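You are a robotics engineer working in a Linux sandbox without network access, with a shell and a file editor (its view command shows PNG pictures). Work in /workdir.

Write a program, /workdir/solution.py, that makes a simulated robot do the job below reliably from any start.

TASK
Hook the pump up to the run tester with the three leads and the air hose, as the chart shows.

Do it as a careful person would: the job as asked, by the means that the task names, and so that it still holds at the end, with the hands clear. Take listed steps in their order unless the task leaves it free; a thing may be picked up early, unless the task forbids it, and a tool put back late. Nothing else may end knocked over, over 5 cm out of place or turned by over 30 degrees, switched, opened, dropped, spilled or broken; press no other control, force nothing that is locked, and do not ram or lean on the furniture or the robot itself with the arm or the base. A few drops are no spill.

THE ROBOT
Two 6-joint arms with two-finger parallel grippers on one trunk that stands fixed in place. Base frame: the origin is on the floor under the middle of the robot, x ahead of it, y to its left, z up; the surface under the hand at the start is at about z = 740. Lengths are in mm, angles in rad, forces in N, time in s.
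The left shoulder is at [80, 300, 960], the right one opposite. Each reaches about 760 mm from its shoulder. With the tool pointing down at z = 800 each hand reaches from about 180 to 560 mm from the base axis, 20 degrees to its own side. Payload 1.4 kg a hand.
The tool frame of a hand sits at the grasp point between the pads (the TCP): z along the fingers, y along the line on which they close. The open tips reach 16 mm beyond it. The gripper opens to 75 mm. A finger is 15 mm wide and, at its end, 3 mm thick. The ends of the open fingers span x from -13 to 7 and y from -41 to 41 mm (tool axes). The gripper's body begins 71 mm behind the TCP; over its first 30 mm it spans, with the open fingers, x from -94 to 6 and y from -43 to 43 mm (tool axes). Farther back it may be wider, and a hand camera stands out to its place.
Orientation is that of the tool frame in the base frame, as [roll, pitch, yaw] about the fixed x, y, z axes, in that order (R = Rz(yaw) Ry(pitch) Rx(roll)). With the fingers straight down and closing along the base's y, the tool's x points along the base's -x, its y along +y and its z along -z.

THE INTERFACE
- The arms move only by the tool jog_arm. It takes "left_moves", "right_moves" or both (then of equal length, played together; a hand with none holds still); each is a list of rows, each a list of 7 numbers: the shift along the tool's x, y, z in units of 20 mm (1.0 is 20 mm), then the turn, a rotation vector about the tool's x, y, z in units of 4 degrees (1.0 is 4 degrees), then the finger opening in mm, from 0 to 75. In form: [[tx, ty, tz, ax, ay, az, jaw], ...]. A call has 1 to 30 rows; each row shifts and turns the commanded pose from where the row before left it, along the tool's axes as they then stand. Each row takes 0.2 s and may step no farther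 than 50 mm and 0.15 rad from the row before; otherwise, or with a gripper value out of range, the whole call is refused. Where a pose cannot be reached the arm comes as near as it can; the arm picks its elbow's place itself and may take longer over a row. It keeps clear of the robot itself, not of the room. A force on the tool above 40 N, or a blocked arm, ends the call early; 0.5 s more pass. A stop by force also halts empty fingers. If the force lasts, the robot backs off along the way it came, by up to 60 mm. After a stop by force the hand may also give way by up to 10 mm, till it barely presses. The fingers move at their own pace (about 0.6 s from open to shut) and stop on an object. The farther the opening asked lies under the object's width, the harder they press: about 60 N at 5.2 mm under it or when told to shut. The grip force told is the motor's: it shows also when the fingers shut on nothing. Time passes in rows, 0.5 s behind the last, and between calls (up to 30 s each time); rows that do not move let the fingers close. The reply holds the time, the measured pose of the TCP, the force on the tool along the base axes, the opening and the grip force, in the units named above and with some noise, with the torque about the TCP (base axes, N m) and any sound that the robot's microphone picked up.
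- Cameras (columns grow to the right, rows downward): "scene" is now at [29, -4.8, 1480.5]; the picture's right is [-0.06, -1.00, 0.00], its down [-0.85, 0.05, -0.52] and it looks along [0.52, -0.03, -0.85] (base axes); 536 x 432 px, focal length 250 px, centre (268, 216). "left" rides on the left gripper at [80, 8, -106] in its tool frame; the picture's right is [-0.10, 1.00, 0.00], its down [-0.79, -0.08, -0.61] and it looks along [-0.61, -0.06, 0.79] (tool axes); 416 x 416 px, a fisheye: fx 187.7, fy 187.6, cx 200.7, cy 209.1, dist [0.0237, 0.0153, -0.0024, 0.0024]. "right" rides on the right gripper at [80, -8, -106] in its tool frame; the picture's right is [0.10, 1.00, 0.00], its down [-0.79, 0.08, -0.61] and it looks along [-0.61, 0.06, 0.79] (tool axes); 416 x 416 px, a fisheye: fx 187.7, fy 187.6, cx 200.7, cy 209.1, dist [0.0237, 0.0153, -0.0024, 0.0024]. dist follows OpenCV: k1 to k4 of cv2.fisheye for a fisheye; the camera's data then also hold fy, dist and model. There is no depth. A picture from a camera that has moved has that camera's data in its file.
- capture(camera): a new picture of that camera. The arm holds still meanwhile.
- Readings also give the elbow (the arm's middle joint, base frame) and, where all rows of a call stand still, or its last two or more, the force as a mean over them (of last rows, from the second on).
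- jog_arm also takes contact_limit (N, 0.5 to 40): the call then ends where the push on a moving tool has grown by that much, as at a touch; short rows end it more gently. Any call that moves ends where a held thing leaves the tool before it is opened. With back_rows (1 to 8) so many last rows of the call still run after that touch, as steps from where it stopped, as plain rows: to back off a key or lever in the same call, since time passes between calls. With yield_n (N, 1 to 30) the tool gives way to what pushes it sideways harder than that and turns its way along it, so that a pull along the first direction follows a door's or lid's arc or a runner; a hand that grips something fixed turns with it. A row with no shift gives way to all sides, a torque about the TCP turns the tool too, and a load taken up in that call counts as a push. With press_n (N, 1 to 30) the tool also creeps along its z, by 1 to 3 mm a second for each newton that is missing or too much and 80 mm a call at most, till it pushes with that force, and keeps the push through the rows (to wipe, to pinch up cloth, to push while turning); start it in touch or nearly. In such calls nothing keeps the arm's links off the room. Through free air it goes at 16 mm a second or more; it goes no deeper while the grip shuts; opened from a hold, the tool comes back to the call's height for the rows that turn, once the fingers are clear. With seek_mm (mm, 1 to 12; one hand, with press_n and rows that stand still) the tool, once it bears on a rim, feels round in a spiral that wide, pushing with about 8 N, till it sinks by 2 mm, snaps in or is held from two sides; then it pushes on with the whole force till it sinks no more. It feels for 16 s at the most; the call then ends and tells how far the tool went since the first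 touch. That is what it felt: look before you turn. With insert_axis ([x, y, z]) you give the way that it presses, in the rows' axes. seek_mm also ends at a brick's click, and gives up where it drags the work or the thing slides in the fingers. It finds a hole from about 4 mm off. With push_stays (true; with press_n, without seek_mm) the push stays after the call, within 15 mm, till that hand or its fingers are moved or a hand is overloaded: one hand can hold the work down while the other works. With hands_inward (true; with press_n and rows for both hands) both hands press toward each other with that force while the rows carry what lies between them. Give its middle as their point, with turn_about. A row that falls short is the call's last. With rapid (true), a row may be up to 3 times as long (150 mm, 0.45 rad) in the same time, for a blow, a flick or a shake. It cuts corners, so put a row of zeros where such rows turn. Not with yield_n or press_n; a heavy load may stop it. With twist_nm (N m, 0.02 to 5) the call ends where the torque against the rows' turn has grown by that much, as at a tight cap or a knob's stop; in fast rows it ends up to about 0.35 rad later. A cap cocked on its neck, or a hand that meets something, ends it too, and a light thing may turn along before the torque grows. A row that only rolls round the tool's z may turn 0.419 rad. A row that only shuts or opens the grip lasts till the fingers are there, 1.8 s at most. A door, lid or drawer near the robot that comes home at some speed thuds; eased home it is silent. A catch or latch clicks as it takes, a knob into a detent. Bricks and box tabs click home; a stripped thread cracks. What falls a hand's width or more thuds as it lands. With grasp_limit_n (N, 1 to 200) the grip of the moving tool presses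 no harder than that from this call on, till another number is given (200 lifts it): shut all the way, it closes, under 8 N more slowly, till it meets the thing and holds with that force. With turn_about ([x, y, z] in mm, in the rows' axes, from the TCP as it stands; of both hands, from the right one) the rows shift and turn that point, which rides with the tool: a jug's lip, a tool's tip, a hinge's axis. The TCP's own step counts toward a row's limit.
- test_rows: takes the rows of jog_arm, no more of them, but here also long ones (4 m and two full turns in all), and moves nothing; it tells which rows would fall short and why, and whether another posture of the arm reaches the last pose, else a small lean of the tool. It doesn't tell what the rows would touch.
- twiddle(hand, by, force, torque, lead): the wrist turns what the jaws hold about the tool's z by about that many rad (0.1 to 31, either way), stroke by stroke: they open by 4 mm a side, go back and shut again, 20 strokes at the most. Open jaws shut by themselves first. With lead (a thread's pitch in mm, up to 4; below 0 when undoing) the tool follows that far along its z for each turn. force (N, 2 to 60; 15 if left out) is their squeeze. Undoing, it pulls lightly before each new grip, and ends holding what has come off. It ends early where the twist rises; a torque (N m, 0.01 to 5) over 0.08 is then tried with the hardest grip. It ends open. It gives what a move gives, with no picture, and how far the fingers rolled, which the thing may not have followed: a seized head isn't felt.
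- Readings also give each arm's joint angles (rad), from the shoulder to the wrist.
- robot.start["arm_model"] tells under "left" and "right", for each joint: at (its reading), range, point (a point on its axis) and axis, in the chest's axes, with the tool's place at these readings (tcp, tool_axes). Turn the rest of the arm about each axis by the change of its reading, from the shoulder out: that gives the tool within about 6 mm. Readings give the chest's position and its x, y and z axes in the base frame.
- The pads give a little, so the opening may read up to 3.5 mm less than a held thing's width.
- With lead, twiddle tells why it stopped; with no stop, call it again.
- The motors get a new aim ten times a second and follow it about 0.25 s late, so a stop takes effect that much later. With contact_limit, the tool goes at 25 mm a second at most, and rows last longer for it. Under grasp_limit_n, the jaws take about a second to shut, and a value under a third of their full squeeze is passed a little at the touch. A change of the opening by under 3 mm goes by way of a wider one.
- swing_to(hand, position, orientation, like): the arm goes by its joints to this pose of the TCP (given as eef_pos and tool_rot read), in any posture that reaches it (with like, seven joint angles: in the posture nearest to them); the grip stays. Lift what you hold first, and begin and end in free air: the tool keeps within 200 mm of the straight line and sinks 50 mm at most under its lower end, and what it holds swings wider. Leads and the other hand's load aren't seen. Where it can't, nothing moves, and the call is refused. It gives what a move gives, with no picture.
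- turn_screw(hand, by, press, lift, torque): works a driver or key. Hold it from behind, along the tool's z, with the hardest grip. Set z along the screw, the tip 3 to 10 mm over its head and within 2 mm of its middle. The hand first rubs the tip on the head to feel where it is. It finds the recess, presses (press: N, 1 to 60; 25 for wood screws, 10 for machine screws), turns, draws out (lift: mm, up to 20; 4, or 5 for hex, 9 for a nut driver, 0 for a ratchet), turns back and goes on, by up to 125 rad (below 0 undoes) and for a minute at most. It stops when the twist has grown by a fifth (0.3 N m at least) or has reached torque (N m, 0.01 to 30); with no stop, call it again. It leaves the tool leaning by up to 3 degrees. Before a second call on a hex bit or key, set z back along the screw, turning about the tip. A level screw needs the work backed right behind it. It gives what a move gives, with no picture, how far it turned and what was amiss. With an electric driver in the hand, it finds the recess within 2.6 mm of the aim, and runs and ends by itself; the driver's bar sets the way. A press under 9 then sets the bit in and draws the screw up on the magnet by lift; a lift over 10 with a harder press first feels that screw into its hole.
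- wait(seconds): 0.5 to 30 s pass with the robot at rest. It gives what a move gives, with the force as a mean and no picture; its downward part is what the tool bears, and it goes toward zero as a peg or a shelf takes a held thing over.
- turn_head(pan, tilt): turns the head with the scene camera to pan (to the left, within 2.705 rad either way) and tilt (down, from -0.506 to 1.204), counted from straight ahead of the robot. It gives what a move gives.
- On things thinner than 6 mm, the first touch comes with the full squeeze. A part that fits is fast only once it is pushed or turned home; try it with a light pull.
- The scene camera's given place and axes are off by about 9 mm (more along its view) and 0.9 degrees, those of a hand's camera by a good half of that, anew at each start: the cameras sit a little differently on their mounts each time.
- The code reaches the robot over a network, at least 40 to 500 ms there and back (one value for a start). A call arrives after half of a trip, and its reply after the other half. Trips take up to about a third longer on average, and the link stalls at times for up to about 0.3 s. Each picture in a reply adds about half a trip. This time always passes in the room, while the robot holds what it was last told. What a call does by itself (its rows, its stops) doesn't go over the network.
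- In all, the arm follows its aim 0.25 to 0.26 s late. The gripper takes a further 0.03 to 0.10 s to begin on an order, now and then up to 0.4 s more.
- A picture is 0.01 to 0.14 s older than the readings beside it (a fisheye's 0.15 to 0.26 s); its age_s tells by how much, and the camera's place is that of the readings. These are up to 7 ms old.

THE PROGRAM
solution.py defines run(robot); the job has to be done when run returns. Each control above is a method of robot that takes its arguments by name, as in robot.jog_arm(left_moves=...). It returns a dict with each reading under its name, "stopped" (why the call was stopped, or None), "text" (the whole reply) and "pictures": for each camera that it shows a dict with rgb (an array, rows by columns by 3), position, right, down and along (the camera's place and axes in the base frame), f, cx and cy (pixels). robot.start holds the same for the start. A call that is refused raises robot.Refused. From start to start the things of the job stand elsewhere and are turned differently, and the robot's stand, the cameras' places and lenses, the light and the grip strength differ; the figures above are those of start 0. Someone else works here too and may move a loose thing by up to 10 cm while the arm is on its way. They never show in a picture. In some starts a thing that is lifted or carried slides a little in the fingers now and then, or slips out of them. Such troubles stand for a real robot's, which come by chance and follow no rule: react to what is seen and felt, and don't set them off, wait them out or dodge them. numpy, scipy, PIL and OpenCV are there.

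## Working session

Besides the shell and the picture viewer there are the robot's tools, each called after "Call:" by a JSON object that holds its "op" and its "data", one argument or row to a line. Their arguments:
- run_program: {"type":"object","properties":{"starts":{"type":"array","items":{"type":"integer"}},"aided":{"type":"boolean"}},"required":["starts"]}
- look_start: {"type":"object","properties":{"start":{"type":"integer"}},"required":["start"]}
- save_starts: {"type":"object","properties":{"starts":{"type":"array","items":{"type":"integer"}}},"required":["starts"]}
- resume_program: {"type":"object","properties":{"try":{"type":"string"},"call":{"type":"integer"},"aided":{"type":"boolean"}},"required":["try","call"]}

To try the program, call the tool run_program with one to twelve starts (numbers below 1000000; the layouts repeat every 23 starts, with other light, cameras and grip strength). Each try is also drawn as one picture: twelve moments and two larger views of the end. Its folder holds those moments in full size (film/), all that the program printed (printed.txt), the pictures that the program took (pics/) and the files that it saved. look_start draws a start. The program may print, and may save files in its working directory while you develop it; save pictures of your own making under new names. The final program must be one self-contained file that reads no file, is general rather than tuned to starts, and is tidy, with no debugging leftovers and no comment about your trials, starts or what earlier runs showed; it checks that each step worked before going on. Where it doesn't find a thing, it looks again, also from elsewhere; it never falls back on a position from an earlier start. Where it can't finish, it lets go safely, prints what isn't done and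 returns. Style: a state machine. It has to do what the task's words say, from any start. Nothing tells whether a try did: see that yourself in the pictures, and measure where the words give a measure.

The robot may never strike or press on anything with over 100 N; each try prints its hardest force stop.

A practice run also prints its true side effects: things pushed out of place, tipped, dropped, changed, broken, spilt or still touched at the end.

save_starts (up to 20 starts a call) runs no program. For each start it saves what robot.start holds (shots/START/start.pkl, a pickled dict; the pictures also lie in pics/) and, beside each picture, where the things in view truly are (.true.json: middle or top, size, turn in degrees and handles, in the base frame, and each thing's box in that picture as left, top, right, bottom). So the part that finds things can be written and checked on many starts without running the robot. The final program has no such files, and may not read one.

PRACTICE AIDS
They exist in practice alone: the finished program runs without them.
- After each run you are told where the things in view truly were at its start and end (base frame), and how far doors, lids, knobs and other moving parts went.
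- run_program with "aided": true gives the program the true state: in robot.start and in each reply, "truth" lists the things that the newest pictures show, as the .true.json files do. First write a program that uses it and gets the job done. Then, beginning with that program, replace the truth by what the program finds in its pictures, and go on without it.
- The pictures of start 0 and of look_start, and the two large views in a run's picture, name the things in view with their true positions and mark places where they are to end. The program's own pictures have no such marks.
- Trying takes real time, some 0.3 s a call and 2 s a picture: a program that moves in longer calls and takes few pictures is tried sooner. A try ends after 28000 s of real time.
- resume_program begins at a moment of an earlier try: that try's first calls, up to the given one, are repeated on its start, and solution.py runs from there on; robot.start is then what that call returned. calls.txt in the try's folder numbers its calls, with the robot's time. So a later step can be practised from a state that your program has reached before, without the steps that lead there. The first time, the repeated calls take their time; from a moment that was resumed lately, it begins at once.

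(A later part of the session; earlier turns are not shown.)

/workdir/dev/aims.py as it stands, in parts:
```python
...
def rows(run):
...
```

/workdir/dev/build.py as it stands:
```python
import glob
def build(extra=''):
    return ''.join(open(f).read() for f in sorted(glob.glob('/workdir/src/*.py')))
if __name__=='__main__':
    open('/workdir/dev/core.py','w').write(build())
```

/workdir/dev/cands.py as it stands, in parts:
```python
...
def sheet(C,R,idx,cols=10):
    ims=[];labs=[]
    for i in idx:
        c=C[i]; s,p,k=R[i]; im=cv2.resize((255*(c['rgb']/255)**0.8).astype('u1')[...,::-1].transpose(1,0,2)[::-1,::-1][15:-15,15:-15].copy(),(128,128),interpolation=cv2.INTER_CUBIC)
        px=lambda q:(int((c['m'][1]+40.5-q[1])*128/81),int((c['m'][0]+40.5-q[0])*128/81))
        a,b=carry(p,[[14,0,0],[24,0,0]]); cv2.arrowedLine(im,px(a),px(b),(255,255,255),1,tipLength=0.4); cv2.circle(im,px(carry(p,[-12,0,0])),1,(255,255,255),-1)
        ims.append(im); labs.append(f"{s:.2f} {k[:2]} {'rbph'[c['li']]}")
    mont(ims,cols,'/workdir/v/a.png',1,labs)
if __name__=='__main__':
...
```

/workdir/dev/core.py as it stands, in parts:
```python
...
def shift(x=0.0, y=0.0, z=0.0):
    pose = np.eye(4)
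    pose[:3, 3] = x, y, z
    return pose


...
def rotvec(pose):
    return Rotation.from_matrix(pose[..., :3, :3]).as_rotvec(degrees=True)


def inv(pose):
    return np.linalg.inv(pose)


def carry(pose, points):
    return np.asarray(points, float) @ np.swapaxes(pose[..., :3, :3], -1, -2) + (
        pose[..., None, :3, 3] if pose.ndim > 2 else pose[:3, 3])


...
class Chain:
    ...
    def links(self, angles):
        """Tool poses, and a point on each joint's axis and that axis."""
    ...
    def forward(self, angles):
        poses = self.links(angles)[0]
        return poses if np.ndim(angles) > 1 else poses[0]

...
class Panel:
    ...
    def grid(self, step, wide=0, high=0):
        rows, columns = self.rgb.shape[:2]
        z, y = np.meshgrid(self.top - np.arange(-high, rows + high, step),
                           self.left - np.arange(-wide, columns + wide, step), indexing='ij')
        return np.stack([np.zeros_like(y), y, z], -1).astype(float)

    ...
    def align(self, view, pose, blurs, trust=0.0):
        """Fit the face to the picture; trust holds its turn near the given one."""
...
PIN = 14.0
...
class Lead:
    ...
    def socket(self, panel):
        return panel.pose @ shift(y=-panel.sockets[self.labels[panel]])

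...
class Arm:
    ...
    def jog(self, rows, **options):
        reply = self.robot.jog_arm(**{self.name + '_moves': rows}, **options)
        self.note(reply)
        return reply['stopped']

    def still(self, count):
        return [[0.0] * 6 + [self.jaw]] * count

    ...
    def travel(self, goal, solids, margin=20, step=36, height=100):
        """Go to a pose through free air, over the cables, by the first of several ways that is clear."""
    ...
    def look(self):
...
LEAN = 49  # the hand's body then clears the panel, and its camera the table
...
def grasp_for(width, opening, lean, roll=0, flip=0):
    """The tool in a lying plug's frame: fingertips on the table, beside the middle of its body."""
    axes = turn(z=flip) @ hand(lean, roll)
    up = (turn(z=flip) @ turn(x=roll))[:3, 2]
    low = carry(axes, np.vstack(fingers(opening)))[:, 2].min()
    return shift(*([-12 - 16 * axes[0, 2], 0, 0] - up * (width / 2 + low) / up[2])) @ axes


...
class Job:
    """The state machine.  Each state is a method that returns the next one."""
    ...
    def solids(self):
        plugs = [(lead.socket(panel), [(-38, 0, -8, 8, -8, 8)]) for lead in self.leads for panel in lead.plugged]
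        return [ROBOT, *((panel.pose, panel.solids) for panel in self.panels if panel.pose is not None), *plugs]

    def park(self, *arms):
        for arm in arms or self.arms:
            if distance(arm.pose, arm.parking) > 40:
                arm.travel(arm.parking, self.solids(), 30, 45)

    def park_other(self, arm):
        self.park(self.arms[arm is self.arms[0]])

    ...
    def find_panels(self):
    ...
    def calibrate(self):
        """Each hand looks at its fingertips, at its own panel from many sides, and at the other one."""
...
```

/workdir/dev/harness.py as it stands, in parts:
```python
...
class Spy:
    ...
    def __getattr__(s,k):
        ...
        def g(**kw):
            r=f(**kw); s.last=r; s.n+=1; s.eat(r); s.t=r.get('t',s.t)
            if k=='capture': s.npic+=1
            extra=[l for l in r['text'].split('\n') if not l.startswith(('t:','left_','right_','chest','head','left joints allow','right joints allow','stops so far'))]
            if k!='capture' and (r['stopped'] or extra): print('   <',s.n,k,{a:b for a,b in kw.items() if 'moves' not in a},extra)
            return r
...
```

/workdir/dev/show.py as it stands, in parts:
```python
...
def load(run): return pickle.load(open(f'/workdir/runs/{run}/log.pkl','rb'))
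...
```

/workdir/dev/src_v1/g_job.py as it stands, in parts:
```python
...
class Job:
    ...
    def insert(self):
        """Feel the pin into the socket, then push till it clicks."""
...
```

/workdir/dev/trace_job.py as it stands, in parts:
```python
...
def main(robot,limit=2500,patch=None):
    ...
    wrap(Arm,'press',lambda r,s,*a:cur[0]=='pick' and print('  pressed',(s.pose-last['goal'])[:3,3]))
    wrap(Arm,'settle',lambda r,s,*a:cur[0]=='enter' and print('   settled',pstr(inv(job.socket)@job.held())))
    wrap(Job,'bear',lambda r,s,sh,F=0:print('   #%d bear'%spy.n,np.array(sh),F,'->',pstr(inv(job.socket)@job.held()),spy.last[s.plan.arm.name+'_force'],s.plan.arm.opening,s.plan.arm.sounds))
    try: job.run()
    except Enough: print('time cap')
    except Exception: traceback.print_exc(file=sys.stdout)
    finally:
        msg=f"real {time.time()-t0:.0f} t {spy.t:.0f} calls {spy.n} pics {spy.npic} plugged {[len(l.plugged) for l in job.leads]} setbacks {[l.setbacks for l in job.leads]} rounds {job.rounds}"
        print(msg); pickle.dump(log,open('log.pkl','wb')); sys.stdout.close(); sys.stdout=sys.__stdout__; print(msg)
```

```bash
cd /workdir; python3 - <<'E'
import re
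s=open('dev/harness.py').read()
s=s.replace("            if k=='capture': s.npic+=1\n","            if k=='capture': s.npic+=1\n            s.log.append((k,kw,{a:b for a,b in r.items() if a not in ('pictures','truth')}))\n")
open('dev/harness.py','w').write(s)
s=open('dev/trace_job.py').read()
s=s.replace("pickle.dump(log,open('log.pkl','wb'));","pickle.dump(log,open('log.pkl','wb')); pickle.dump(({a:b for a,b in robot.start.items() if a!='pictures'},spy.log),open('calls.pkl','wb'));")
open('dev/trace_job.py','w').write(s)
E
cat > dev/exp_fr.py <<'E'
from harness import *
from core import *
def main(robot):
    sys.stdout=open('out.txt','w',buffering=1); spy=Spy(robot); job=Job(spy); rec=[]
    try:
        job.find_panels(); job.calibrate()
        grasp=grasp_for(13,0,LEAN)
        for arm,pi,lead in ((job.arms[0],0,1),(job.arms[0],1,2),(job.arms[1],1,0)):
            panel=job.panels[pi]; socket=job.leads[lead].socket(panel); job.park_other(arm); arm.jaw=11.
            arm.travel(socket@shift(-PIN-50,0,5)@grasp,job.solids())
            cmd=arm.angles.copy()
            for j in range(6):
                d=0.005 if j<3 else 0.008
                for k in [4]+[-1]*8+[1]*8+[-4]:
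                    new=cmd.copy(); new[j]+=k*d
                    st=inv(arm.chain.forward(cmd))@arm.chain.forward(new); cmd=new
                    arm.jog([[*st[:3,3]/20,*rotvec(st)/4,11.]]+arm.still(1)); a1=arm.angles.copy(); r=spy.last
                    view=arm.look(); found,m=panel.align(view,panel.pose,(1.5,0.5),30)
                    rec.append(dict(arm=arm.name,pi=pi,j=j,cmd=cmd.copy(),a1=a1,a2=arm.angles.copy(),raw=r[arm.name+'_joint angles'],F=r[arm.name+'_force'],T=r[arm.name+'_wrist_torque'],n=spy.n,
                       found=found,m=m,socket=socket,err=carry(found,[0,-panel.sockets[job.leads[lead].labels[panel]],0])-socket[:3,3],lever=[np.cross(ax,socket[:3,3]-p) for p,ax in zip(*[x[0] for x in arm.chain.links(arm.angles+arm.bias)[1:]])]))
            job.park(arm)
    except Exception: traceback.print_exc(file=sys.stdout)
    pickle.dump(rec,open('rec.pkl','wb')); pickle.dump(({a:b for a,b in robot.start.items() if a!='pictures'},spy.log),open('calls.pkl','wb')); sys.stdout=sys.__stdout__; print('done',spy.t)
E
python3 dev/build.py; cat > solution.py <<'E'
import sys; sys.path.insert(0,'/workdir/dev')
import exp_fr
def run(robot): exp_fr.main(robot)
E
```

```text
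(no output)
```

Call:
{"op": "run_program", "data": {
  "starts": [4,5,6],
  "aided": true
}}

```text
start 4: the program ran to its end; ended at 709 s after 712 calls; force stops 0; side effects: none; picture: runs/020_start4/film.png
truly, at the start (base frame, mm): red test lead middle [351.0, 255.0, 743.0]; red plug middle [331.0, 128.0, 746.0], turned -22.0 degrees; red plug middle [372.0, 111.0, 746.0], turned -22.0 degrees; blue test lead middle [302.0, -324.0, 743.0]; blue plug middle [250.0, -190.0, 746.0], turned 14.0 degrees; blue plug middle [294.0, -181.0, 746.0], turned 11.0 degrees; purple test lead middle [403.0, 365.0, 743.0]; purple plug middle [371.0, 225.0, 746.0], turned -4.0 degrees; purple plug middle [415.0, 222.0, 746.0], turned -4.0 degrees; yellow air hose middle [306.0, -252.0, 746.0]; hose plug middle [289.0, -109.0, 747.0], turned -5.0 degrees; hose plug middle [335.0, -114.0, 747.0], turned -2.0 degrees; finished twin pump middle [537.0, 122.0, 859.0], turned -90.0 degrees; hook-up chart middle [784.0, -67.0, 948.0], turned -93.0 degrees
truly, at the end (base frame, mm): red test lead middle [351.0, 255.0, 743.0]; red plug middle [331.0, 128.0, 746.0], turned -22.0 degrees; red plug middle [372.0, 111.0, 746.0], turned -22.0 degrees; blue test lead middle [302.0, -324.0, 743.0]; blue plug middle [250.0, -190.0, 746.0], turned 14.0 degrees; blue plug middle [294.0, -181.0, 746.0], turned 11.0 degrees; purple test lead middle [403.0, 365.0, 743.0]; purple plug middle [371.0, 225.0, 746.0], turned -4.0 degrees; purple plug middle [415.0, 222.0, 746.0], turned -4.0 degrees; yellow air hose middle [306.0, -252.0, 746.0]; hose plug middle [289.0, -109.0, 747.0], turned -5.0 degrees; hose plug middle [335.0, -114.0, 747.0], turned -2.0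 degrees
done 709.0

start 5: the program ran to its end; ended at 750 s after 713 calls; force stops 0; side effects: none; picture: runs/020_start5/film.png
truly, at the start (base frame, mm): red test lead middle [363.0, 390.0, 743.0]; red plug middle [359.0, 246.0, 746.0], turned 7.0 degrees; red plug middle [403.0, 253.0, 746.0], turned 8.0 degrees; blue test lead middle [505.0, -187.0, 743.0]; blue plug middle [477.0, -47.0, 746.0], turned 2.0 degrees; blue plug middle [521.0, -45.0, 746.0], turned 2.0 degrees; purple test lead middle [392.0, 481.0, 744.0]; purple plug middle [447.0, 349.0, 746.0], turned 25.0 degrees; purple plug middle [484.0, 372.0, 746.0], turned 33.0 degrees; yellow air hose middle [417.0, -166.0, 744.0]; hose plug middle [339.0, -47.0, 747.0], turned 26.0 degrees; hose plug middle [379.0, -27.0, 747.0], turned 25.0 degrees; finished twin pump middle [587.0, 222.0, 859.0], turned -90.0 degrees
truly, at the end (base frame, mm): red test lead middle [363.0, 390.0, 743.0]; red plug middle [359.0, 246.0, 746.0], turned 7.0 degrees; red plug middle [403.0, 253.0, 746.0], turned 8.0 degrees; blue test lead middle [505.0, -187.0, 743.0]; blue plug middle [477.0, -47.0, 746.0], turned 2.0 degrees; blue plug middle [521.0, -45.0, 746.0], turned 2.0 degrees; purple test lead middle [392.0, 481.0, 744.0]; purple plug middle [484.0, 372.0, 746.0], turned 33.0 degrees; yellow air hose middle [417.0, -166.0, 744.0]; hose plug middle [339.0, -47.0, 747.0], turned 26.0 degrees; hose plug middle [379.0, -27.0, 747.0], turned 25.0 degrees
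done 749.5

start 6: the program ran to its end; ended at 795 s after 713 calls; force stops 0; side effects: none; picture: runs/020_start6/film.png
truly, at the start (base frame, mm): red test lead middle [346.0, 257.0, 743.0]; red plug middle [376.0, 117.0, 746.0], turned 21.0 degrees; red plug middle [417.0, 133.0, 746.0], turned 21.0 degrees; blue test lead middle [374.0, -310.0, 743.0]; blue plug middle [304.0, -179.0, 746.0], turned 22.0 degrees; blue plug middle [344.0, -177.0, 746.0], turned 23.0 degrees; purple test lead middle [414.0, 360.0, 743.0]; purple plug middle [402.0, 217.0, 746.0], turned 4.0 degrees; purple plug middle [446.0, 220.0, 746.0], turned 4.0 degrees; yellow air hose middle [400.0, -221.0, 745.0]; hose plug middle [342.0, -92.0, 747.0], turned 15.0 degrees; hose plug middle [385.0, -78.0, 747.0], turned 15.0 degrees; finished twin pump middle [537.0, 172.0, 859.0], turned -90.0 degrees
truly, at the end (base frame, mm): red test lead middle [346.0, 257.0, 743.0]; red plug middle [376.0, 117.0, 746.0], turned 21.0 degrees; red plug middle [417.0, 133.0, 746.0], turned 21.0 degrees; blue test lead middle [374.0, -310.0, 743.0]; blue plug middle [304.0, -179.0, 746.0], turned 22.0 degrees; blue plug middle [344.0, -177.0, 746.0], turned 23.0 degrees; purple test lead middle [414.0, 360.0, 743.0]; purple plug middle [402.0, 217.0, 746.0], turned 4.0 degrees; purple plug middle [446.0, 220.0, 746.0], turned 4.0 degrees; yellow air hose middle [400.0, -221.0, 745.0]; hose plug middle [342.0, -92.0, 747.0], turned 15.0 degrees; hose plug middle [385.0, -78.0, 747.0], turned 15.0 degrees
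done 795.0
```

```bash
cd /workdir; cat runs/020_start5/out.txt | head; cat > dev/ana_fr.py <<'E'
import pickle,sys,numpy as np
import matplotlib; matplotlib.use('Agg'); import matplotlib.pyplot as plt
R=pickle.load(open(f'/workdir/runs/{sys.argv[1]}/rec.pkl','rb'))
fig,ax=plt.subplots(6,6,figsize=(18,13))
for b,key in enumerate((('left',0),('left',1),('right',1))):
    for j in range(6):
        r=[x for x in R if (x['arm'],x['pi'])==key and x['j']==j]
        c=np.array([x['cmd'][j] for x in r]); a=np.array([x['a1'][j] for x in r]); a2=np.array([x['a2'][j] for x in r]); e=np.array([x['err'] for x in r])
        ax[2*b,j].plot(1000*(c-c[-1]),1000*(a-c),'o-'); ax[2*b,j].plot(1000*(c-c[-1]),1000*(a2-c),'.'); ax[2*b,j].set_title(f'{key} j{j} lever {np.round(r[0]["lever"][j])}',fontsize=9); ax[2*b,j].grid()
        for k in range(3): ax[2*b+1,j].plot(1000*(a-c[-1]),e[:,k]-e[:,k].mean(),'.-')
        ax[2*b+1,j].grid(); ax[2*b+1,j].set_ylim(-2,2)
plt.tight_layout(); plt.savefig('/workdir/v/a.png',dpi=80)
E
python3 dev/ana_fr.py 020_start5
```

```text
Traceback (most recent call last):
  File "/workdir/dev/ana_fr.py", line 2, in <module>
    import matplotlib; matplotlib.use('Agg'); import matplotlib.pyplot as plt
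    ^^^^^^^^^^^^^^^^^
ModuleNotFoundError: No module named 'matplotlib'
```

View /workdir/v/a.png

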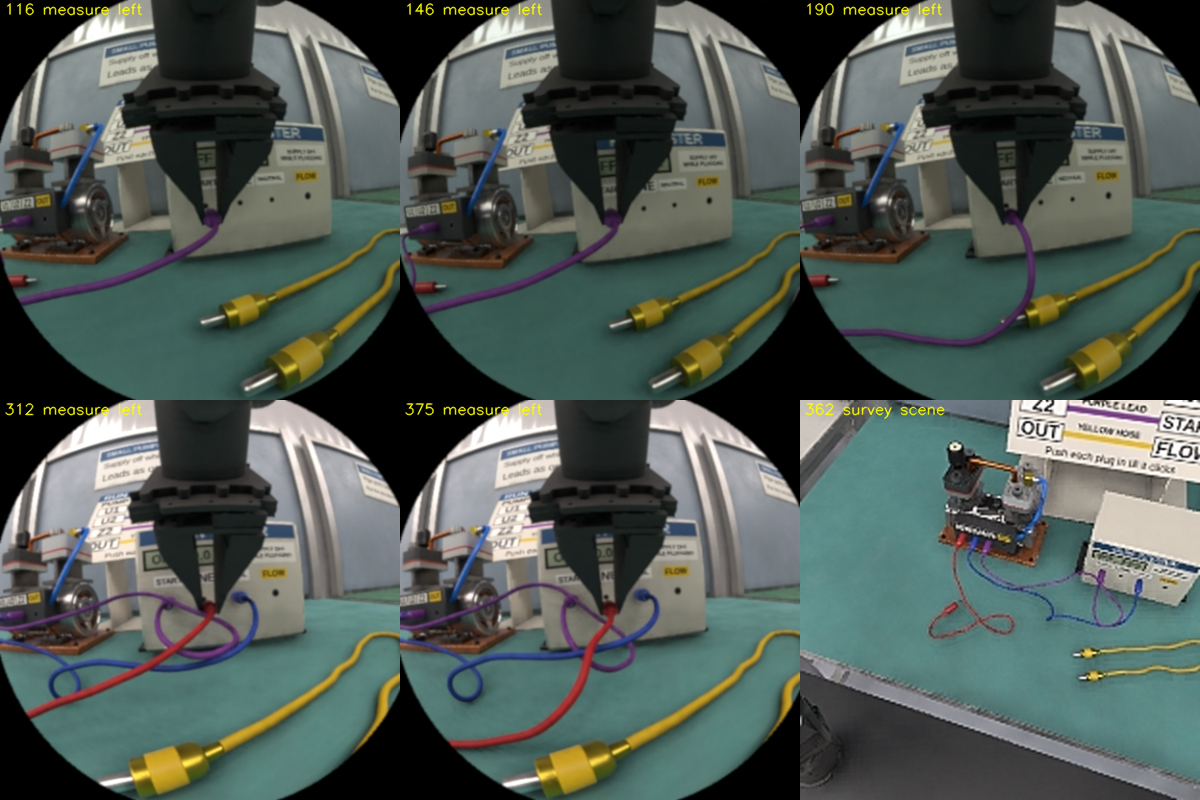

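```bash
cd /workdir; cat > dev/plot.py <<'E'
import cv2,numpy as np
COL=[(0,0,220),(0,150,0),(220,0,0),(0,160,200),(160,0,160),(0,0,0)]
def panel(series,title='',ylim=None,xlim=None,W=250,H=170,line=True):
    im=np.full((H,W,3),255,'u1'); X=np.concatenate([s[0] for s in series]); Y=np.concatenate([s[1] for s in series])
    x0,x1=xlim or (X.min(),X.max()+1e-9); y0,y1=ylim or (Y.min(),Y.max()+1e-9)
    P=lambda x,y:np.column_stack([30+(np.asarray(x)-x0)/(x1-x0)*(W-36),H-16-(np.asarray(y)-y0)/(y1-y0)*(H-34)]).round().astype(np.int32)
    T=lambda s,p:cv2.putText(im,s,tuple(map(int,p)),0,0.33,(0,0,0),1,cv2.LINE_AA)
    for y in np.linspace(y0,y1,5):
        p=P([x0,x1],[y,y]); cv2.polylines(im,[p],False,(220,220,220)); T('%.3g'%y,(0,p[0,1]+3))
    T('%.3g'%x0,(30,H-4)); T('%.3g'%x1,(W-30,H-4)); T(title,(30,10))
    for (x,y),c in zip(series,COL*9):
        p=P(x,y)
        if line: cv2.polylines(im,[p],False,c,1,cv2.LINE_AA)
        for q in p: cv2.circle(im,tuple(map(int,q)),1,c,-1)
    return im
def grid(rows,path='/workdir/v/a.png'): cv2.imwrite(path,np.vstack([np.hstack(r) for r in rows]))
E
cat > dev/ana_fr.py <<'E'
import pickle,sys,numpy as np
from plot import *
R=pickle.load(open(f'/workdir/runs/{sys.argv[1]}/rec.pkl','rb')); rows=[]
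for b,key in enumerate((('left',0),('left',1),('right',1))):
    A=[];B=[]
    for j in range(6):
        r=[x for x in R if (x['arm'],x['pi'])==key and x['j']==j]
        c=np.array([x['cmd'][j] for x in r]); a=np.array([x['a1'][j] for x in r]); a2=np.array([x['a2'][j] for x in r]); e=np.array([x['err'] for x in r])
        A.append(panel([(1000*(c-c[-1]),1000*(a-c)),(1000*(c-c[-1]),1000*(a2-c))],f'{key[0][0]}{key[1]} j{j} {np.round(r[0]["lever"][j])}',(-30,30)))
        B.append(panel([(1000*(a-c[-1]),e[:,k]-e[:,k].mean()) for k in range(3)],'',(-2,2)))
    rows+=[A,B]
grid(rows)
E
python3 dev/ana_fr.py 020_start5
```

```text
(no output)
```

View /workdir/v/a.png

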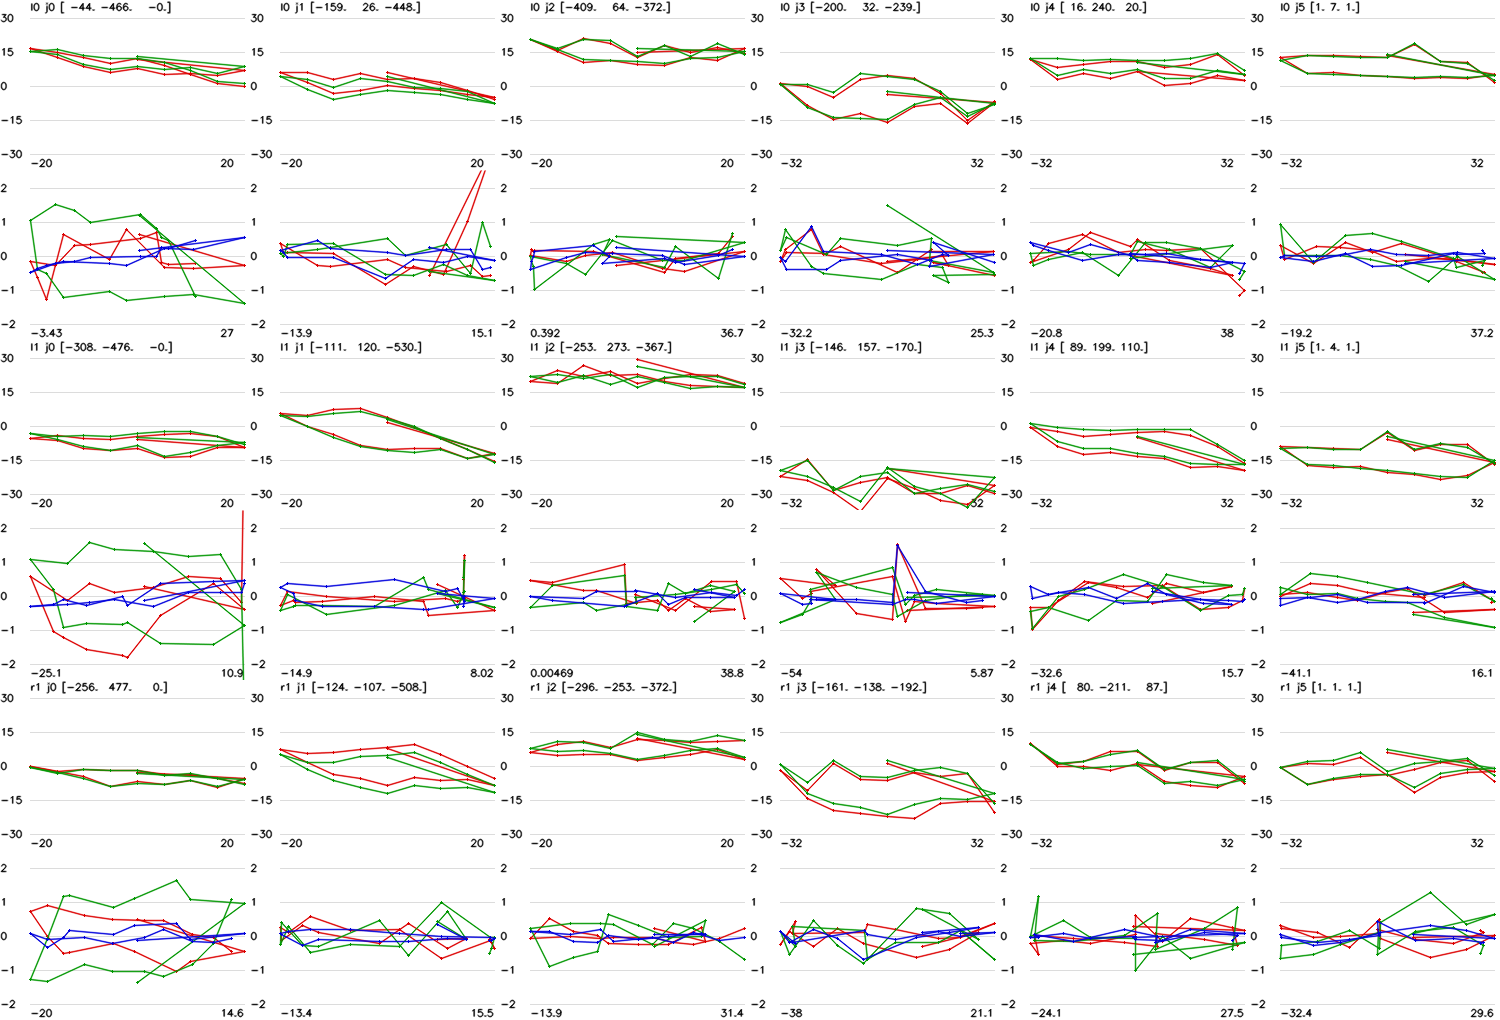

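```bash
cd /workdir; cat > dev/t40.py <<'E'
import pickle,sys,numpy as np
np.set_printoptions(suppress=True,linewidth=220,precision=1)
R=pickle.load(open(f'/workdir/runs/020_start5/rec.pkl','rb'))
for j in (1,3):
  r=[x for x in R if (x['arm'],x['pi'])==('left',1) and x['j']==j]
  for x in r:
    raw=np.array(x['raw'])[[0,1,3,4,5,6]]
    print(x['n'],'%5.0f'%(1000*(x['cmd']-r[-1]['cmd'])[j]),'raw',1000*(raw-r[-1]['cmd']),'a1-raw',1000*(x['a1']-raw),'a2-raw',1000*(x['a2']-raw),x['F'])
st,log=pickle.load(open('/workdir/runs/020_start5/calls.pkl','rb'))
print(log[300][2]['text'] if log[300][0]!='capture' else log[301][2]['text'])
E
python3 dev/t40.py
```

```text
316    20 raw [ -8.9   4.4  22.  -27.9  -9.8 -12.4] a1-raw [ 1.6  0.2  0.2 -1.1  2.6  1.4] a2-raw [ 2.5 -0.3 -1.2  1.5  2.5  0.7] [0.1, -0.3, 0.6]
318    15 raw [ -8.9   4.4  22.  -25.9  -9.8 -12.4] a1-raw [ 0.3  0.4 -1.5  2.3  0.4  0.2] a2-raw [ 0.5  0.3 -1.4  1.3  1.6 -0.6] [0.9, -1.2, -0.2]
320    10 raw [ -8.9   4.4  22.  -23.9  -9.8 -12.4] a1-raw [ 0.7  0.3 -0.8 -0.1  0.6  0.5] a2-raw [ 1.9  0.4 -1.8  0.8  2.2  0.3] [-0.2, 0.7, 0.7]
322     5 raw [ -8.9   4.4  18.  -20.9  -9.8 -12.4] a1-raw [0.8 0.3 0.1 0.1 0.7 0.6] a2-raw [ 1.8  0.5 -0.5  0.5  2.2  0.3] [-0.6, 1.0, 0.1]
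324     0 raw [ -6.9   4.4  20.  -30.9  -7.8 -12.4] a1-raw [-0.3 -0.4  0.8  1.5 -0.6  0.7] a2-raw [ 0.5 -0.8 -0.1  2.2  1.5  0.2] [0.0, -0.8, -0.7]
326    -5 raw [ -8.9   2.4  20.  -29.9  -9.8 -12.4] a1-raw [ 0.6  0.3  0.3  1.1 -0.1  1.8] a2-raw [ 1.  -0.6 -0.   1.8  1.5  0.1] [0.2, -0.3, -1.6]
328   -10 raw [ -8.9  -2.6  20.  -25.9  -7.8 -12.4] a1-raw [ 1.  -0.1 -1.5  2.5 -0.7  1.1] a2-raw [ 1.9 -1.8  0.1  2.   0.8  0.2] [0.1, -0.1, -0.6]
330   -15 raw [ -8.9  -9.6  23.  -32.9  -7.8 -12.4] a1-raw [ 1.1 -0.4  0.  -0.4 -0.2  0.8] a2-raw [ 2.1 -0.9 -1.3  1.8  0.8  0.3] [0.7, -0.3, -0.1]
332   -20 raw [ -8.9 -14.6  22.  -30.9  -7.8 -12.4] a1-raw [ 0.4  0.5  0.5 -0.7 -0.1  0.6] a2-raw [ 0.9 -0.7 -0.2  1.1  0.5 -0.4] [0.0, 0.4, -0.2]
334   -15 raw [ -8.9 -14.6  22.  -30.9  -7.8 -12.4] a1-raw [ 1.1 -0.3  2.3 -3.  -1.7 -1. ] a2-raw [ 1.9 -0.4 -0.3  0.8  0.5 -0.1] [-0.4, -0.1, -0.2]
336   -10 raw [ -8.9 -14.6  23.  -32.9  -7.8 -12.4] a1-raw [ 1.2  1.  -1.1  1.8  0.5  1.4] a2-raw [ 1.7 -0.2 -1.3  2.4  0.4  0. ] [-0.5, -0.1, 0.3]
338    -5 raw [ -8.9 -12.6  22.  -32.9  -7.8 -12.4] a1-raw [ 0.8 -0.7  1.   0.2 -1.6 -0.3] a2-raw [ 1.8 -1.5 -0.1  2.2  0.5 -0.2] [-0.6, 0.8, 0.4]
340     0 raw [ -8.9  -9.6  25.  -36.9  -7.8 -12.4] a1-raw [ 1.  -0.8  1.3  0.1 -0.9 -0.2] a2-raw [ 2.1 -1.2  0.2  2.3  1.   0.5] [-0.9, 0.7, 1.2]
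342     5 raw [ -8.9  -5.6  25.  -36.9  -7.8 -12.4] a1-raw [ 1.   0.8 -0.2  2.5 -0.1  1.6] a2-raw [ 1.7 -0.9  0.8  1.1  0.4  0.2] [-2.0, 2.2, 0.3]
344    10 raw [ -9.9   0.4  22.  -25.9  -9.8 -12.4] a1-raw [ 0.5  0.  -0.7  1.6  0.3  1. ] a2-raw [ 1.2 -0.5 -0.9  1.8  0.6 -0.5] [-0.4, 0.3, 1.1]
346    15 raw [ -8.9   0.4  22.  -25.9  -9.8 -12.4] a1-raw [ 0.3  0.5  0.9 -2.3 -0.1 -0.2] a2-raw [ 1.2  0.4 -0.5  0.5  0.9  0.1] [-0.2, 0.1, 0.9]
348    20 raw [ -8.9   7.4  23.  -32.9  -9.8 -12.4] a1-raw [1.3 0.6 1.8 0.1 1.7 1.1] a2-raw [1.9 0.1 0.1 2.2 1.5 0.5] [-0.5, 0.5, -0.1]
350     0 raw [ -9.9   2.4  23.  -25.9 -11.8 -12.4] a1-raw [-0.3 -0.5  1.3 -1.4 -1.1  0.1] a2-raw [ 1.5  0.7 -1.8  1.7  1.2  0.4] [0.1, -0.2, -1.2]
388    32 raw [ -8.9   0.4  18.    2.1 -11.8 -14.4] a1-raw [ 1.   0.2 -0.3  0.3  1.4  0.8] a2-raw [ 1.5 -0.4 -0.4  1.3  1.8  0. ] [0.0, 1.3, -0.3]
390    24 raw [ -9.9   0.4  20.   -3.9 -11.8 -10.4] a1-raw [ 0.8  0.7 -0.3  1.9  1.9  2. ] a2-raw [ 2.6 -0.8 -0.1  2.2  2.   0.3] [-2.2, 2.8, -1.0]
392    16 raw [ -9.9  -0.6  20.  -13.9 -11.8 -12.4] a1-raw [-0.3 -1.6 -0.   0.6 -1.3 -0.8] a2-raw [ 2.8  0.  -2.3  2.6  2.5  0.3] [0.9, -0.3, -1.8]
394     8 raw [ -6.9  -0.6  20.  -22.9 -11.8 -14.4] a1-raw [-0.4 -0.  -0.4  1.5  1.   0.7] a2-raw [-1.2 -0.6 -0.5  1.2  2.8  2.2] [2.6, -3.8, -1.0]
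396     0 raw [ -8.9   0.4  16.  -20.9 -11.8 -12.4] a1-raw [ 0.2 -0.2  1.2 -1.8  0.9 -0.1] a2-raw [ 1.8 -0.7 -0.4  0.4  2.6  0.1] [-2.8, 1.1, 0.8]
398    -8 raw [ -8.9  -0.6  15.  -30.9 -11.8 -12.4] a1-raw [ 0.1  0.6  0.4 -1.9  0.2 -1.3] a2-raw [ 1.4 -0.5  0.1  0.8  2.6  0. ] [-0.7, -0.7, 0.1]
400   -16 raw [ -8.9  -0.6  18.  -44.9  -9.8 -12.4] a1-raw [ 1.1  0.7 -0.2  0.8  0.1  0.5] a2-raw [-0.4  0.5 -1.   0.8  0.8 -0.6] [0.0, 0.8, -0.6]
402   -24 raw [ -8.9   0.4  11.  -39.9 -11.8 -12.4] a1-raw [-0.3  0.7 -0.9  1.3  0.7  0.8] a2-raw [ 1.3 -1.   0.4  1.1  2.7  0.4] [-0.1, 2.2, 0.1]
404   -32 raw [ -8.9  -0.6  13.  -53.9  -7.8 -12.4] a1-raw [ 1.5  1.  -0.1 -0.1  0.3  0.9] a2-raw [ 2.4  0.2 -1.2  2.3  1.1  0.5] [-1.0, 0.1, 0.2]
406   -24 raw [ -6.9   0.4  15.  -46.9  -7.8 -12.4] a1-raw [ 1.6  0.7 -1.4 -0.9  0.6  1.2] a2-raw [ 0.3 -0.3 -2.3  0.9  1.   0.5] [1.2, 0.3, -0.3]
408   -16 raw [ -8.9  -0.6  15.  -44.9  -7.8 -12.4] a1-raw [ 0.2  1.2 -1.  -0.4 -0.3  0.5] a2-raw [ 1.5  0.5 -2.4  1.9  1.  -0.1] [-0.2, 0.8, 0.1]
410    -8 raw [ -8.9  -0.6  16.  -43.9  -7.8 -12.4] a1-raw [-0.4 -0.3  1.3 -1.7 -1.9 -1.5] a2-raw [ 1.1 -0.3 -0.9  2.8  1.1  0.2] [0.1, -0.9, -0.1]
412     0 raw [ -9.9  -0.6  15.  -18.9  -9.8 -12.4] a1-raw [-0.1  0.   1.5 -3.8  0.6 -1.1] a2-raw [ 0.2  0.8 -2.   1.   1.7 -0.4] [-0.8, 0.4, 0.0]
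414     8 raw [ -9.9  -0.6  18.  -20.9  -9.8 -12.4] a1-raw [-0.5  0.9 -2.4  1.8 -0.5  0.7] a2-raw [ 3.1  0.1 -1.8  2.2  2.3  0.1] [0.8, -1.1, -1.3]
416    16 raw [ -8.9  -0.6  18.  -15.9  -9.8 -12.4] a1-raw [ 0.2 -0.1  1.8 -0.5  1.6 -0.7] a2-raw [ 0.9 -0.1  0.   2.2  1.7 -0.4] [-0.2, -0.7, 0.1]
418    24 raw [ -8.9  -0.6  18.  -13.9  -9.8 -12.4] a1-raw [ 0.5  1.6 -0.5  3.4  2.8  1.9] a2-raw [ 1.  -0.1  0.8  2.2  2.3 -0.3] [0.5, -0.4, 1.0]
420    32 raw [ -8.9  -0.6  18.    9.1  -7.8 -12.4] a1-raw [ 0.4  0.3  1.2 -3.2 -1.1 -0.7] a2-raw [ 0.9  0.3 -1.3  0.4  0.2 -0.5] [-0.4, -0.3, 0.2]
422     0 raw [ -8.9  -0.6  16.  -18.9  -9.8 -12.4] a1-raw [ 0.4 -0.5  0.1  0.5 -0.6  0.5] a2-raw [ 1.1 -0.3 -0.6  0.6  1.5 -0.6] [0.6, -0.5, -0.1]
t: 351.8
left_eef_pos: [442.4, -20.8, 819.5]
left_tool_rot: [3.108, 0.889, 3.096]
left_force: [0.4, 0.6, -0.1]
left_wrist_torque: [0.02, -0.02, 0.01]
left_opening: 11.3
left_grasp_force: 0.0
left_joint angles: [0.852, 0.653, 0.0, 1.813, -0.007, 2.192, 0.595]
left_elbow: [178.3, 165.3, 1168.5]
right_eef_pos: [191.8, -527.8, 997.0]
right_tool_rot: [3.124, 0.291, 2.147]
right_force: [0.2, 0.4, 0.1]
right_wrist_torque: [-0.05, 0.01, -0.01]
right_opening: 75.0
right_grasp_force: 0.0
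right_joint angles: [-1.058, -0.133, 0.0, 1.873, 1.112, 1.536, -0.061]
right_elbow: [53.1, -285.0, 1220.6]
left joints allow a turn about the tool's z of: [2.618, -1.396]
chest position: [0.1, 0.0, 960.0]
chest axes: [[1.0, 0.0, 0.0], [0.0, 1.0, 0.0], [0.0, 0.0, 1.0]]
head pan, tilt: [0.323, 0.963]
```

```bash
cd /workdir; cat > dev/t40.py <<'E'
import pickle,sys,numpy as np
np.set_printoptions(suppress=True,linewidth=220,precision=1,floatmode='fixed')
for s in (4,5,6):
  R=pickle.load(open(f'/workdir/runs/020_start{s}/rec.pkl','rb'))
  for key in (('left',0),('left',1),('right',1)):
    dead=[];back=[];rip=[]
    for j in range(6):
        r=[x for x in R if (x['arm'],x['pi'])==key and x['j']==j]
        o=1000*np.array([(x['a1'][j]+x['a2'][j])/2-x['cmd'][j] for x in r]); e=np.array([x['err'] for x in r]); L=np.array(r[0]['lever'][j])
        dn,up=slice(4,9),slice(12,17)
        dead.append(o[dn].mean()-o[up].mean()); rip.append(np.hypot(o[dn].std(),o[up].std())/1.41)
        w=L*[0.2,1,1]; back.append(1000*(np.median(e[up],0)-np.median(e[dn],0))@w/(w@L) if j<5 else 0)
    print(s,key,'dead',np.array(dead),'ripple',np.array(rip),'backlash',np.array(back))
E
python3 dev/t40.py; python3 - <<'E'
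import sys,glob; sys.path.insert(0,'/workdir/dev')
from aims import *
for run in sorted(glob.glob('/workdir/runs/019*')):
    print(run[-2:],[(int(r['tilt']),int(r['yaw']),r['held'].split('/')[1],r['out']) for r in rows(run.split('/')[-1]) if r['k']==0])
E
```

```text
4 ('left', 0) dead [ 3.2  7.4 -2.3 11.0 10.1  9.8] ripple [1.5 1.9 2.6 4.8 3.8 2.6] backlash [ 4.7  0.5  1.0 -0.1  3.3  0.0]
4 ('left', 1) dead [  6.0  12.7 -10.1   4.7   9.4   8.6] ripple [0.9 2.2 4.6 4.7 2.8 1.9] backlash [ 5.0  0.6 -0.4 -0.9 -1.0  0.0]
4 ('right', 1) dead [ 2.4  4.0 -0.4  5.8  7.3 10.6] ripple [1.3 2.8 2.0 2.8 2.6 3.2] backlash [ 4.5  0.9  0.4 -0.1 -4.5  0.0]
5 ('left', 0) dead [ 6.8  6.9  5.9 11.7  6.9  8.8] ripple [1.6 1.7 2.7 3.5 1.4 0.5] backlash [ 5.2  0.6 -0.1  0.9  1.2  0.0]
5 ('left', 1) dead [ 6.0 17.0  2.7  5.8 14.0 12.0] ripple [1.6 1.4 2.1 4.8 1.7 2.7] backlash [4.4 1.1 0.8 0.2 0.4 0.0]
5 ('right', 1) dead [ 5.6 13.7  5.0 13.4 10.7  5.3] ripple [1.1 1.3 2.0 3.5 3.3 3.0] backlash [ 4.4  0.4  0.1 -0.2  0.9  0.0]
6 ('left', 0) dead [6.6 6.6 0.4 3.6 8.3 2.7] ripple [1.6 1.6 1.4 3.3 2.5 2.2] backlash [ 4.3  0.3 -0.0  1.1  1.9  0.0]
6 ('left', 1) dead [ 5.8 14.2  2.2  9.2 11.3  5.6] ripple [1.0 1.7 2.5 4.5 2.6 0.9] backlash [ 5.0  1.6  0.1  0.3 -0.9  0.0]
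6 ('right', 1) dead [ 5.1 11.6  4.8  5.8  8.6  6.8] ripple [1.2 1.6 1.7 2.6 3.1 1.3] backlash [ 5.0  1.2  0.2 -0.4  1.3  0.0]
t1 [(91, 4, 'p0', 'OK'), (90, 0, 'p0', 'OK'), (88, -6, 'p0', 'OK'), (89, -3, 'p0', 'OK'), (90, 0, 'p0', 'OK'), (88, -1, 'p0', 'OK'), (91, 3, 'p0', 'OK'), (88, -1, 'p0', 'OK')]
12 [(89, 1, 'p0', 'OK'), (90, 0, 'p0', 'OK'), (91, -1, 'p0', 'OK'), (89, -2, 'p0', 'OK'), (87, -1, 'p0', 'miss'), (90, 1, 'p0', 'OK'), (90, -2, 'p0', 'OK'), (91, 0, 'p0', 'OK')]
t4 [(90, -2, 'p0', 'OK'), (98, 18, 'p0', 'miss'), (90, 1, 'p0', 'OK'), (91, 2, 'p0', 'miss'), (89, -3, 'p0', 'miss'), (91, 1, 'p0', 'miss'), (90, 0, 'p0', 'miss'), (90, 1, 'p0', 'miss'), (92, 5, 'p0', 'OK'), (91, 3, 'p0', 'miss')]
t5 [(90, -1, 'p0', 'OK'), (92, 1, 'p0', 'OK'), (90, -1, 'p0', 'OK'), (89, -2, 'p0', 'miss'), (91, 0, 'p0', 'OK'), (90, 0, 'p0', 'OK'), (90, 0, 'p0', 'miss'), (91, -1, 'p0', 'miss'), (92, 6, 'p0', 'miss'), (90, 0, 'p0', 'miss')]
t6 [(91, -1, 'p0', 'OK'), (91, -1, 'p0', 'miss'), (91, -3, 'p0', 'miss'), (96, 13, 'p0', 'miss'), (90, -2, 'p0', 'OK'), (90, -1, 'p0', 'miss'), (90, 0, 'p0', 'miss'), (90, 1, 'p0', 'OK')]
t9 [(91, -1, 'p0', 'OK'), (89, -1, 'p0', 'OK'), (83, -10, 'p0', 'miss'), (88, 17, 'p0', 'OK')]
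```

```bash
cd /workdir; grep -B6 -A8 'lay_down: stopped' runs/019_start5/out.txt | cut -c1-420; echo; grep -B4 -A6 'lay_down: stopped' runs/019_start6/out.txt | cut -c1-420; echo; grep -B6 -A3 'fell short' runs/019_start9/out.txt | cut -c1-420
```

```text
== withdraw #351 t=775 real=1620 red lead
withdraw: the plug does not go home
== set_aside #352 t=777 real=1627 red lead
  aside [394.0 140.0 746.5 | -60.0 0.0 0.0]
== lay_down #352 t=777 real=1627 red lead
   < 355 jog_arm {} ['stopped in row 6 (left hand): the force on the tool passed its limit at 46 N (the readings are from after the stop); the commanded pose is now the measured one']
lay_down: stopped in row 6 (left hand): the force on the tool passed its limit at 46 N (the readings are from after the stop); the commanded pose is now the measured one
== put_down #355 t=788 real=1666 red lead
   < 358 jog_arm {'contact_limit': 7} ["stopped in row 7 (left hand): the force on the tool changed by as much as was asked; the commanded pose now lies on the row's line, as far along as the tool got"]
  touch [ 0.3 -1.4 -3.5] [ 0.3 -0.6 -0.2]
== get_clear #358 t=793 real=1681 red lead
== survey #360 t=796 real=1688 red lead
  aim red lead [401.6 250.4 746.5 | -28.0 0.0 0.0] left
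== inspect #362 t=801 real=1701 red lead
  plan plug left cost 0 plug [394.7 252.2 746.5 | -29.0 0.0 0.0] open 24.0 lean 49 gx -24.1 -> LINE

== set_aside #282 t=590 real=1276 purple lead
  aside [450.0 350.0 746.5 | -30.0 0.0 0.0]
== lay_down #282 t=590 real=1277 purple lead
   < 285 jog_arm {} ['stopped in row 13 (left hand): the force on the tool passed its limit at 44 N (the readings are from after the stop); the commanded pose is now the measured one']
lay_down: stopped in row 13 (left hand): the force on the tool passed its limit at 44 N (the readings are from after the stop); the commanded pose is now the measured one
== put_down #285 t=608 real=1329 purple lead
   < 288 jog_arm {'contact_limit': 7} ["stopped in row 6 (left hand): the force on the tool changed by as much as was asked; the commanded pose now lies on the row's line, as far along as the tool got"]
  touch [-0.  -2.7  0.6] [ 0.7 -0.6  0.2]
== get_clear #288 t=612 real=1340 purple lead
== survey #290 t=616 real=1350 purple lead
  aim red lead [371.7 111.6 746.5 | -69.0 0.0 0.0] left

== pick #372 t=902 real=1729 air hose
   < 376 jog_arm {'contact_limit': 7} ["stopped in row 6 (left hand): the force on the tool changed by as much as was asked; the commanded pose now lies on the row's line, as far along as the tool got"]
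  touch [-1.1  0.7  4. ] [0.  0.  0.2]
  pressed [-1.2  0.8  3. ]
  opening 4.7 grasp [-12.0 0.0 12.5 | -0.0 0.0 180.0]
== lay_down #379 t=924 real=1762 air hose
lay_down: the arm fell short
== put_down #380 t=927 real=1771 air hose
   < 383 jog_arm {'contact_limit': 7} ["stopped in row 9 (left hand): the force on the tool changed by as much as was asked; the commanded pose now lies on the row's line, as far along as the tool got"]
  touch [  7.1 -11.7   2.3] [ 1.1 -3.5  0.2]
```

```bash
cd /workdir; grep -h -B5 'came down on' runs/019_start*/out.txt | grep -v '^==' | cut -c1-170; grep -h '  touch' runs/019*/out.txt | awk '{print}' | tr -d '[]' | awk '{printf "%s,%s,%s  ", $2,$3,$4} END{print ""}'
```

```text
   true d [ 7.   1.6 -0.5] z 746.0 yaw -50.0 tilt 90
   < 381 jog_arm {'contact_limit': 7} ["stopped in row 4 (left hand): the force on the tool changed by as much as was asked; the commanded pose now lies on the row's line
   < 382 jog_arm {'contact_limit': 7} ["stopped in row 4 (left hand): the force on the tool changed by as much as was asked; the commanded pose now lies on the row's line
  touch [-3.  -0.4  7.8] [-0.2 -0.1  0.5]
pick: the fingers came down on something
--
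   true d [ 7.4 -9.8 -0.5] z 746.0 yaw 21.0 tilt 90
   < 327 jog_arm {'contact_limit': 7} ["stopped in row 6 (left hand): the force on the tool changed by as much as was asked; the commanded pose now lies on the row's line
   < 328 jog_arm {'contact_limit': 7} ["stopped in row 6 (left hand): the force on the tool changed by as much as was asked; the commanded pose now lies on the row's line
  touch [ 3.5 -8.1 13.9] [ 0.9 -3.7  1.4]
pick: the fingers came down on something
--
   true d [ 3.2 -7.4 -0.5] z 746.0 yaw 19.0 tilt 90
   < 339 jog_arm {'contact_limit': 7} ["stopped in row 2 (right hand): the force on the tool changed by as much as was asked; the commanded pose now lies on the row's lin
   < 340 jog_arm {'contact_limit': 7} ["stopped in row 2 (right hand): the force on the tool changed by as much as was asked; the commanded pose now lies on the row's lin
  touch [ 0.1 -0.9 11.7] [-0.5  0.   0.1]
pick: the fingers came down on something
--
   true d [-12.    5.6  -1. ] z 747.0 yaw -46.0 tilt 90
   < 265 jog_arm {'contact_limit': 7} ["stopped in row 5 (left hand): the force on the tool changed by as much as was asked; the commanded pose now lies on the row's line
   < 266 jog_arm {'contact_limit': 7} ["stopped in row 5 (left hand): the force on the tool changed by as much as was asked; the commanded pose now lies on the row's line
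  touch [ 0.3  0.8 13.7] [-0.6 -0.3  0.5]
pick: the fingers came down on something
--
   true d [-10.    4.2  -0.5] z 746.0 yaw -51.0 tilt 90
   < 452 jog_arm {'contact_limit': 7} ["stopped in row 6 (left hand): the force on the tool changed by as much as was asked; the commanded pose now lies on the row's line
   < 453 jog_arm {'contact_limit': 7} ["stopped in row 5 (left hand): the force on the tool changed by as much as was asked; the commanded pose now lies on the row's line
  touch [12.5  2.1  7.5] [ 0.4 -3.5 -1.7]
pick: the fingers came down on something
-1.9,0.4,-2.  -2.4,2.,1.  -1.8,-0.3,-1.4  -0.1,0.5,-0.5  0.8,0.8,-0.9  -1.9,-1.3,-1.1  1.6,-0.1,3.4  -0.8,-0.7,-0.4  -2.8,-0.5,0.6  -3.1,1.3,0.5  -0.7,0.2,-0.3  -0.4,-0.1,-0.7  -1.5,0.4,-1.3  -0.9,-1.1,0.7  -0.7,0.6,0.2  0.7,1.3,4.2  -2.2,0.9,-1.4  -0.5,-0.7,-0.2  -2.5,1.9,1.  0.4,0.7,3.7  -1.6,-0.6,-3.2  -3.7,-1.2,-2.  -2.6,0.8,-4.5  -2.1,-0.,2.6  -3.6,-0.2,0.6  0.,1.3,4.  -2.,-0.8,0.7  1.6,-1.8,0.8  -0.2,0.4,2.3  1.1,0.8,-1.3  -2.5,0.9,-1.  -1.1,1.4,-1.  2.3,-0.8,-0.8  -1.4,1.1,-0.  -2.8,-1.5,1.  -1.3,1.7,0.1  -1.6,2.3,-0.4  -0.7,0.7,0.2  0.8,-1.2,0.5  -1.4,-0.9,-0.3  3.1,1.,3.4  21.9,-13.3,2.7  -3.,-0.4,7.8  0.8,0.3,5.3  0.8,2.9,2.1  -1.4,-0.9,-4.8  -1.8,2.1,-5.7  1.8,0.2,-8.2  1.5,1.7,-7.4  1.1,0.3,-6.  2.,4.1,-4.1  0.5,-2.7,-7.1  -1.5,-0.4,-6.6  -2.,-1.6,-5.9  -2.2,-1.7,-6.9  4.9,-5.1,-5.1  0.,0.1,-4.4  -2.7,-1.3,-4.8  0.8,0.5,-5.8  -1.4,-0.6,-5.3  1.7,1.2,-4.2  -1.,0.5,0.8  -1.4,0.2,-0.5  0.9,-0.6,1.  -0.8,-0.2,0.1  -0.4,1.1,-0.2  -1.3,-0.2,-1.3  -0.7,0.7,-0.6  0.6,1.6,0.3  -0.3,-0.5,-2.7  0.2,0.3,-1.5  3.4,-0.8,-1.7  -0.7,0.1,-0.3  2.,0.1,-0.3  -1.1,-1.,-0.4  0.3,-1.4,-3.5  0.9,0.3,-0.2  -1.,0.8,0.5  0.4,-0.2,1.9  -0.5,-0.6,-2.4  -1.2,-1.1,-0.6  -0.,-2.6,-1.2  -2.8,-0.8,-3.8  0.1,1.2,-3.5  -1.2,-1.,-2.6  0.8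,-0.4,0.3  -0.6,-1.,-2.  -1.1,0.1,0.6  0.7,-1.3,-0.1  -0.8,-0.7,0.8  -0.,-2.7,0.6  -1.2,-0.3,0.3  3.5,-8.1,13.9  0.1,-0.9,11.7  -0.5,-0.1,0.7  -3.2,2.6,0.9  -0.2,1.1,4.9  -1.6,-0.7,-2.7  -0.2,0.1,-1.3  1.,-0.5,-1.1  -2.9,-0.2,0.4  -2.4,0.8,0.7  1.9,1.7,1.5  1.4,0.3,-1.8  -1.6,-2.,0.1  0.3,0.6,0.2  -1.9,1.4,0.7  0.3,3.7,1.3  -2.1,1.,-0.8  -1.4,-0.3,1.3  2.4,1.1,-0.9  -10.7,7.7,11.  0.3,0.8,0.8  -0.8,0.3,2.9  0.2,0.3,2.4  0.3,1.6,0.2  0.3,0.8,13.7  2.2,-1.1,4.1  -2.5,1.6,1.3  -0.9,-0.8,3.1  3.9,-6.6,3.5  -1.1,0.7,4.  7.1,-11.7,2.3  -0.7,-0.2,-1.2  -2.5,1.6,1.1  1.2,1.,-0.7  -0.3,0.6,-2.2  -2.1,-1.9,-1.  12.5,2.1,7.5  
```

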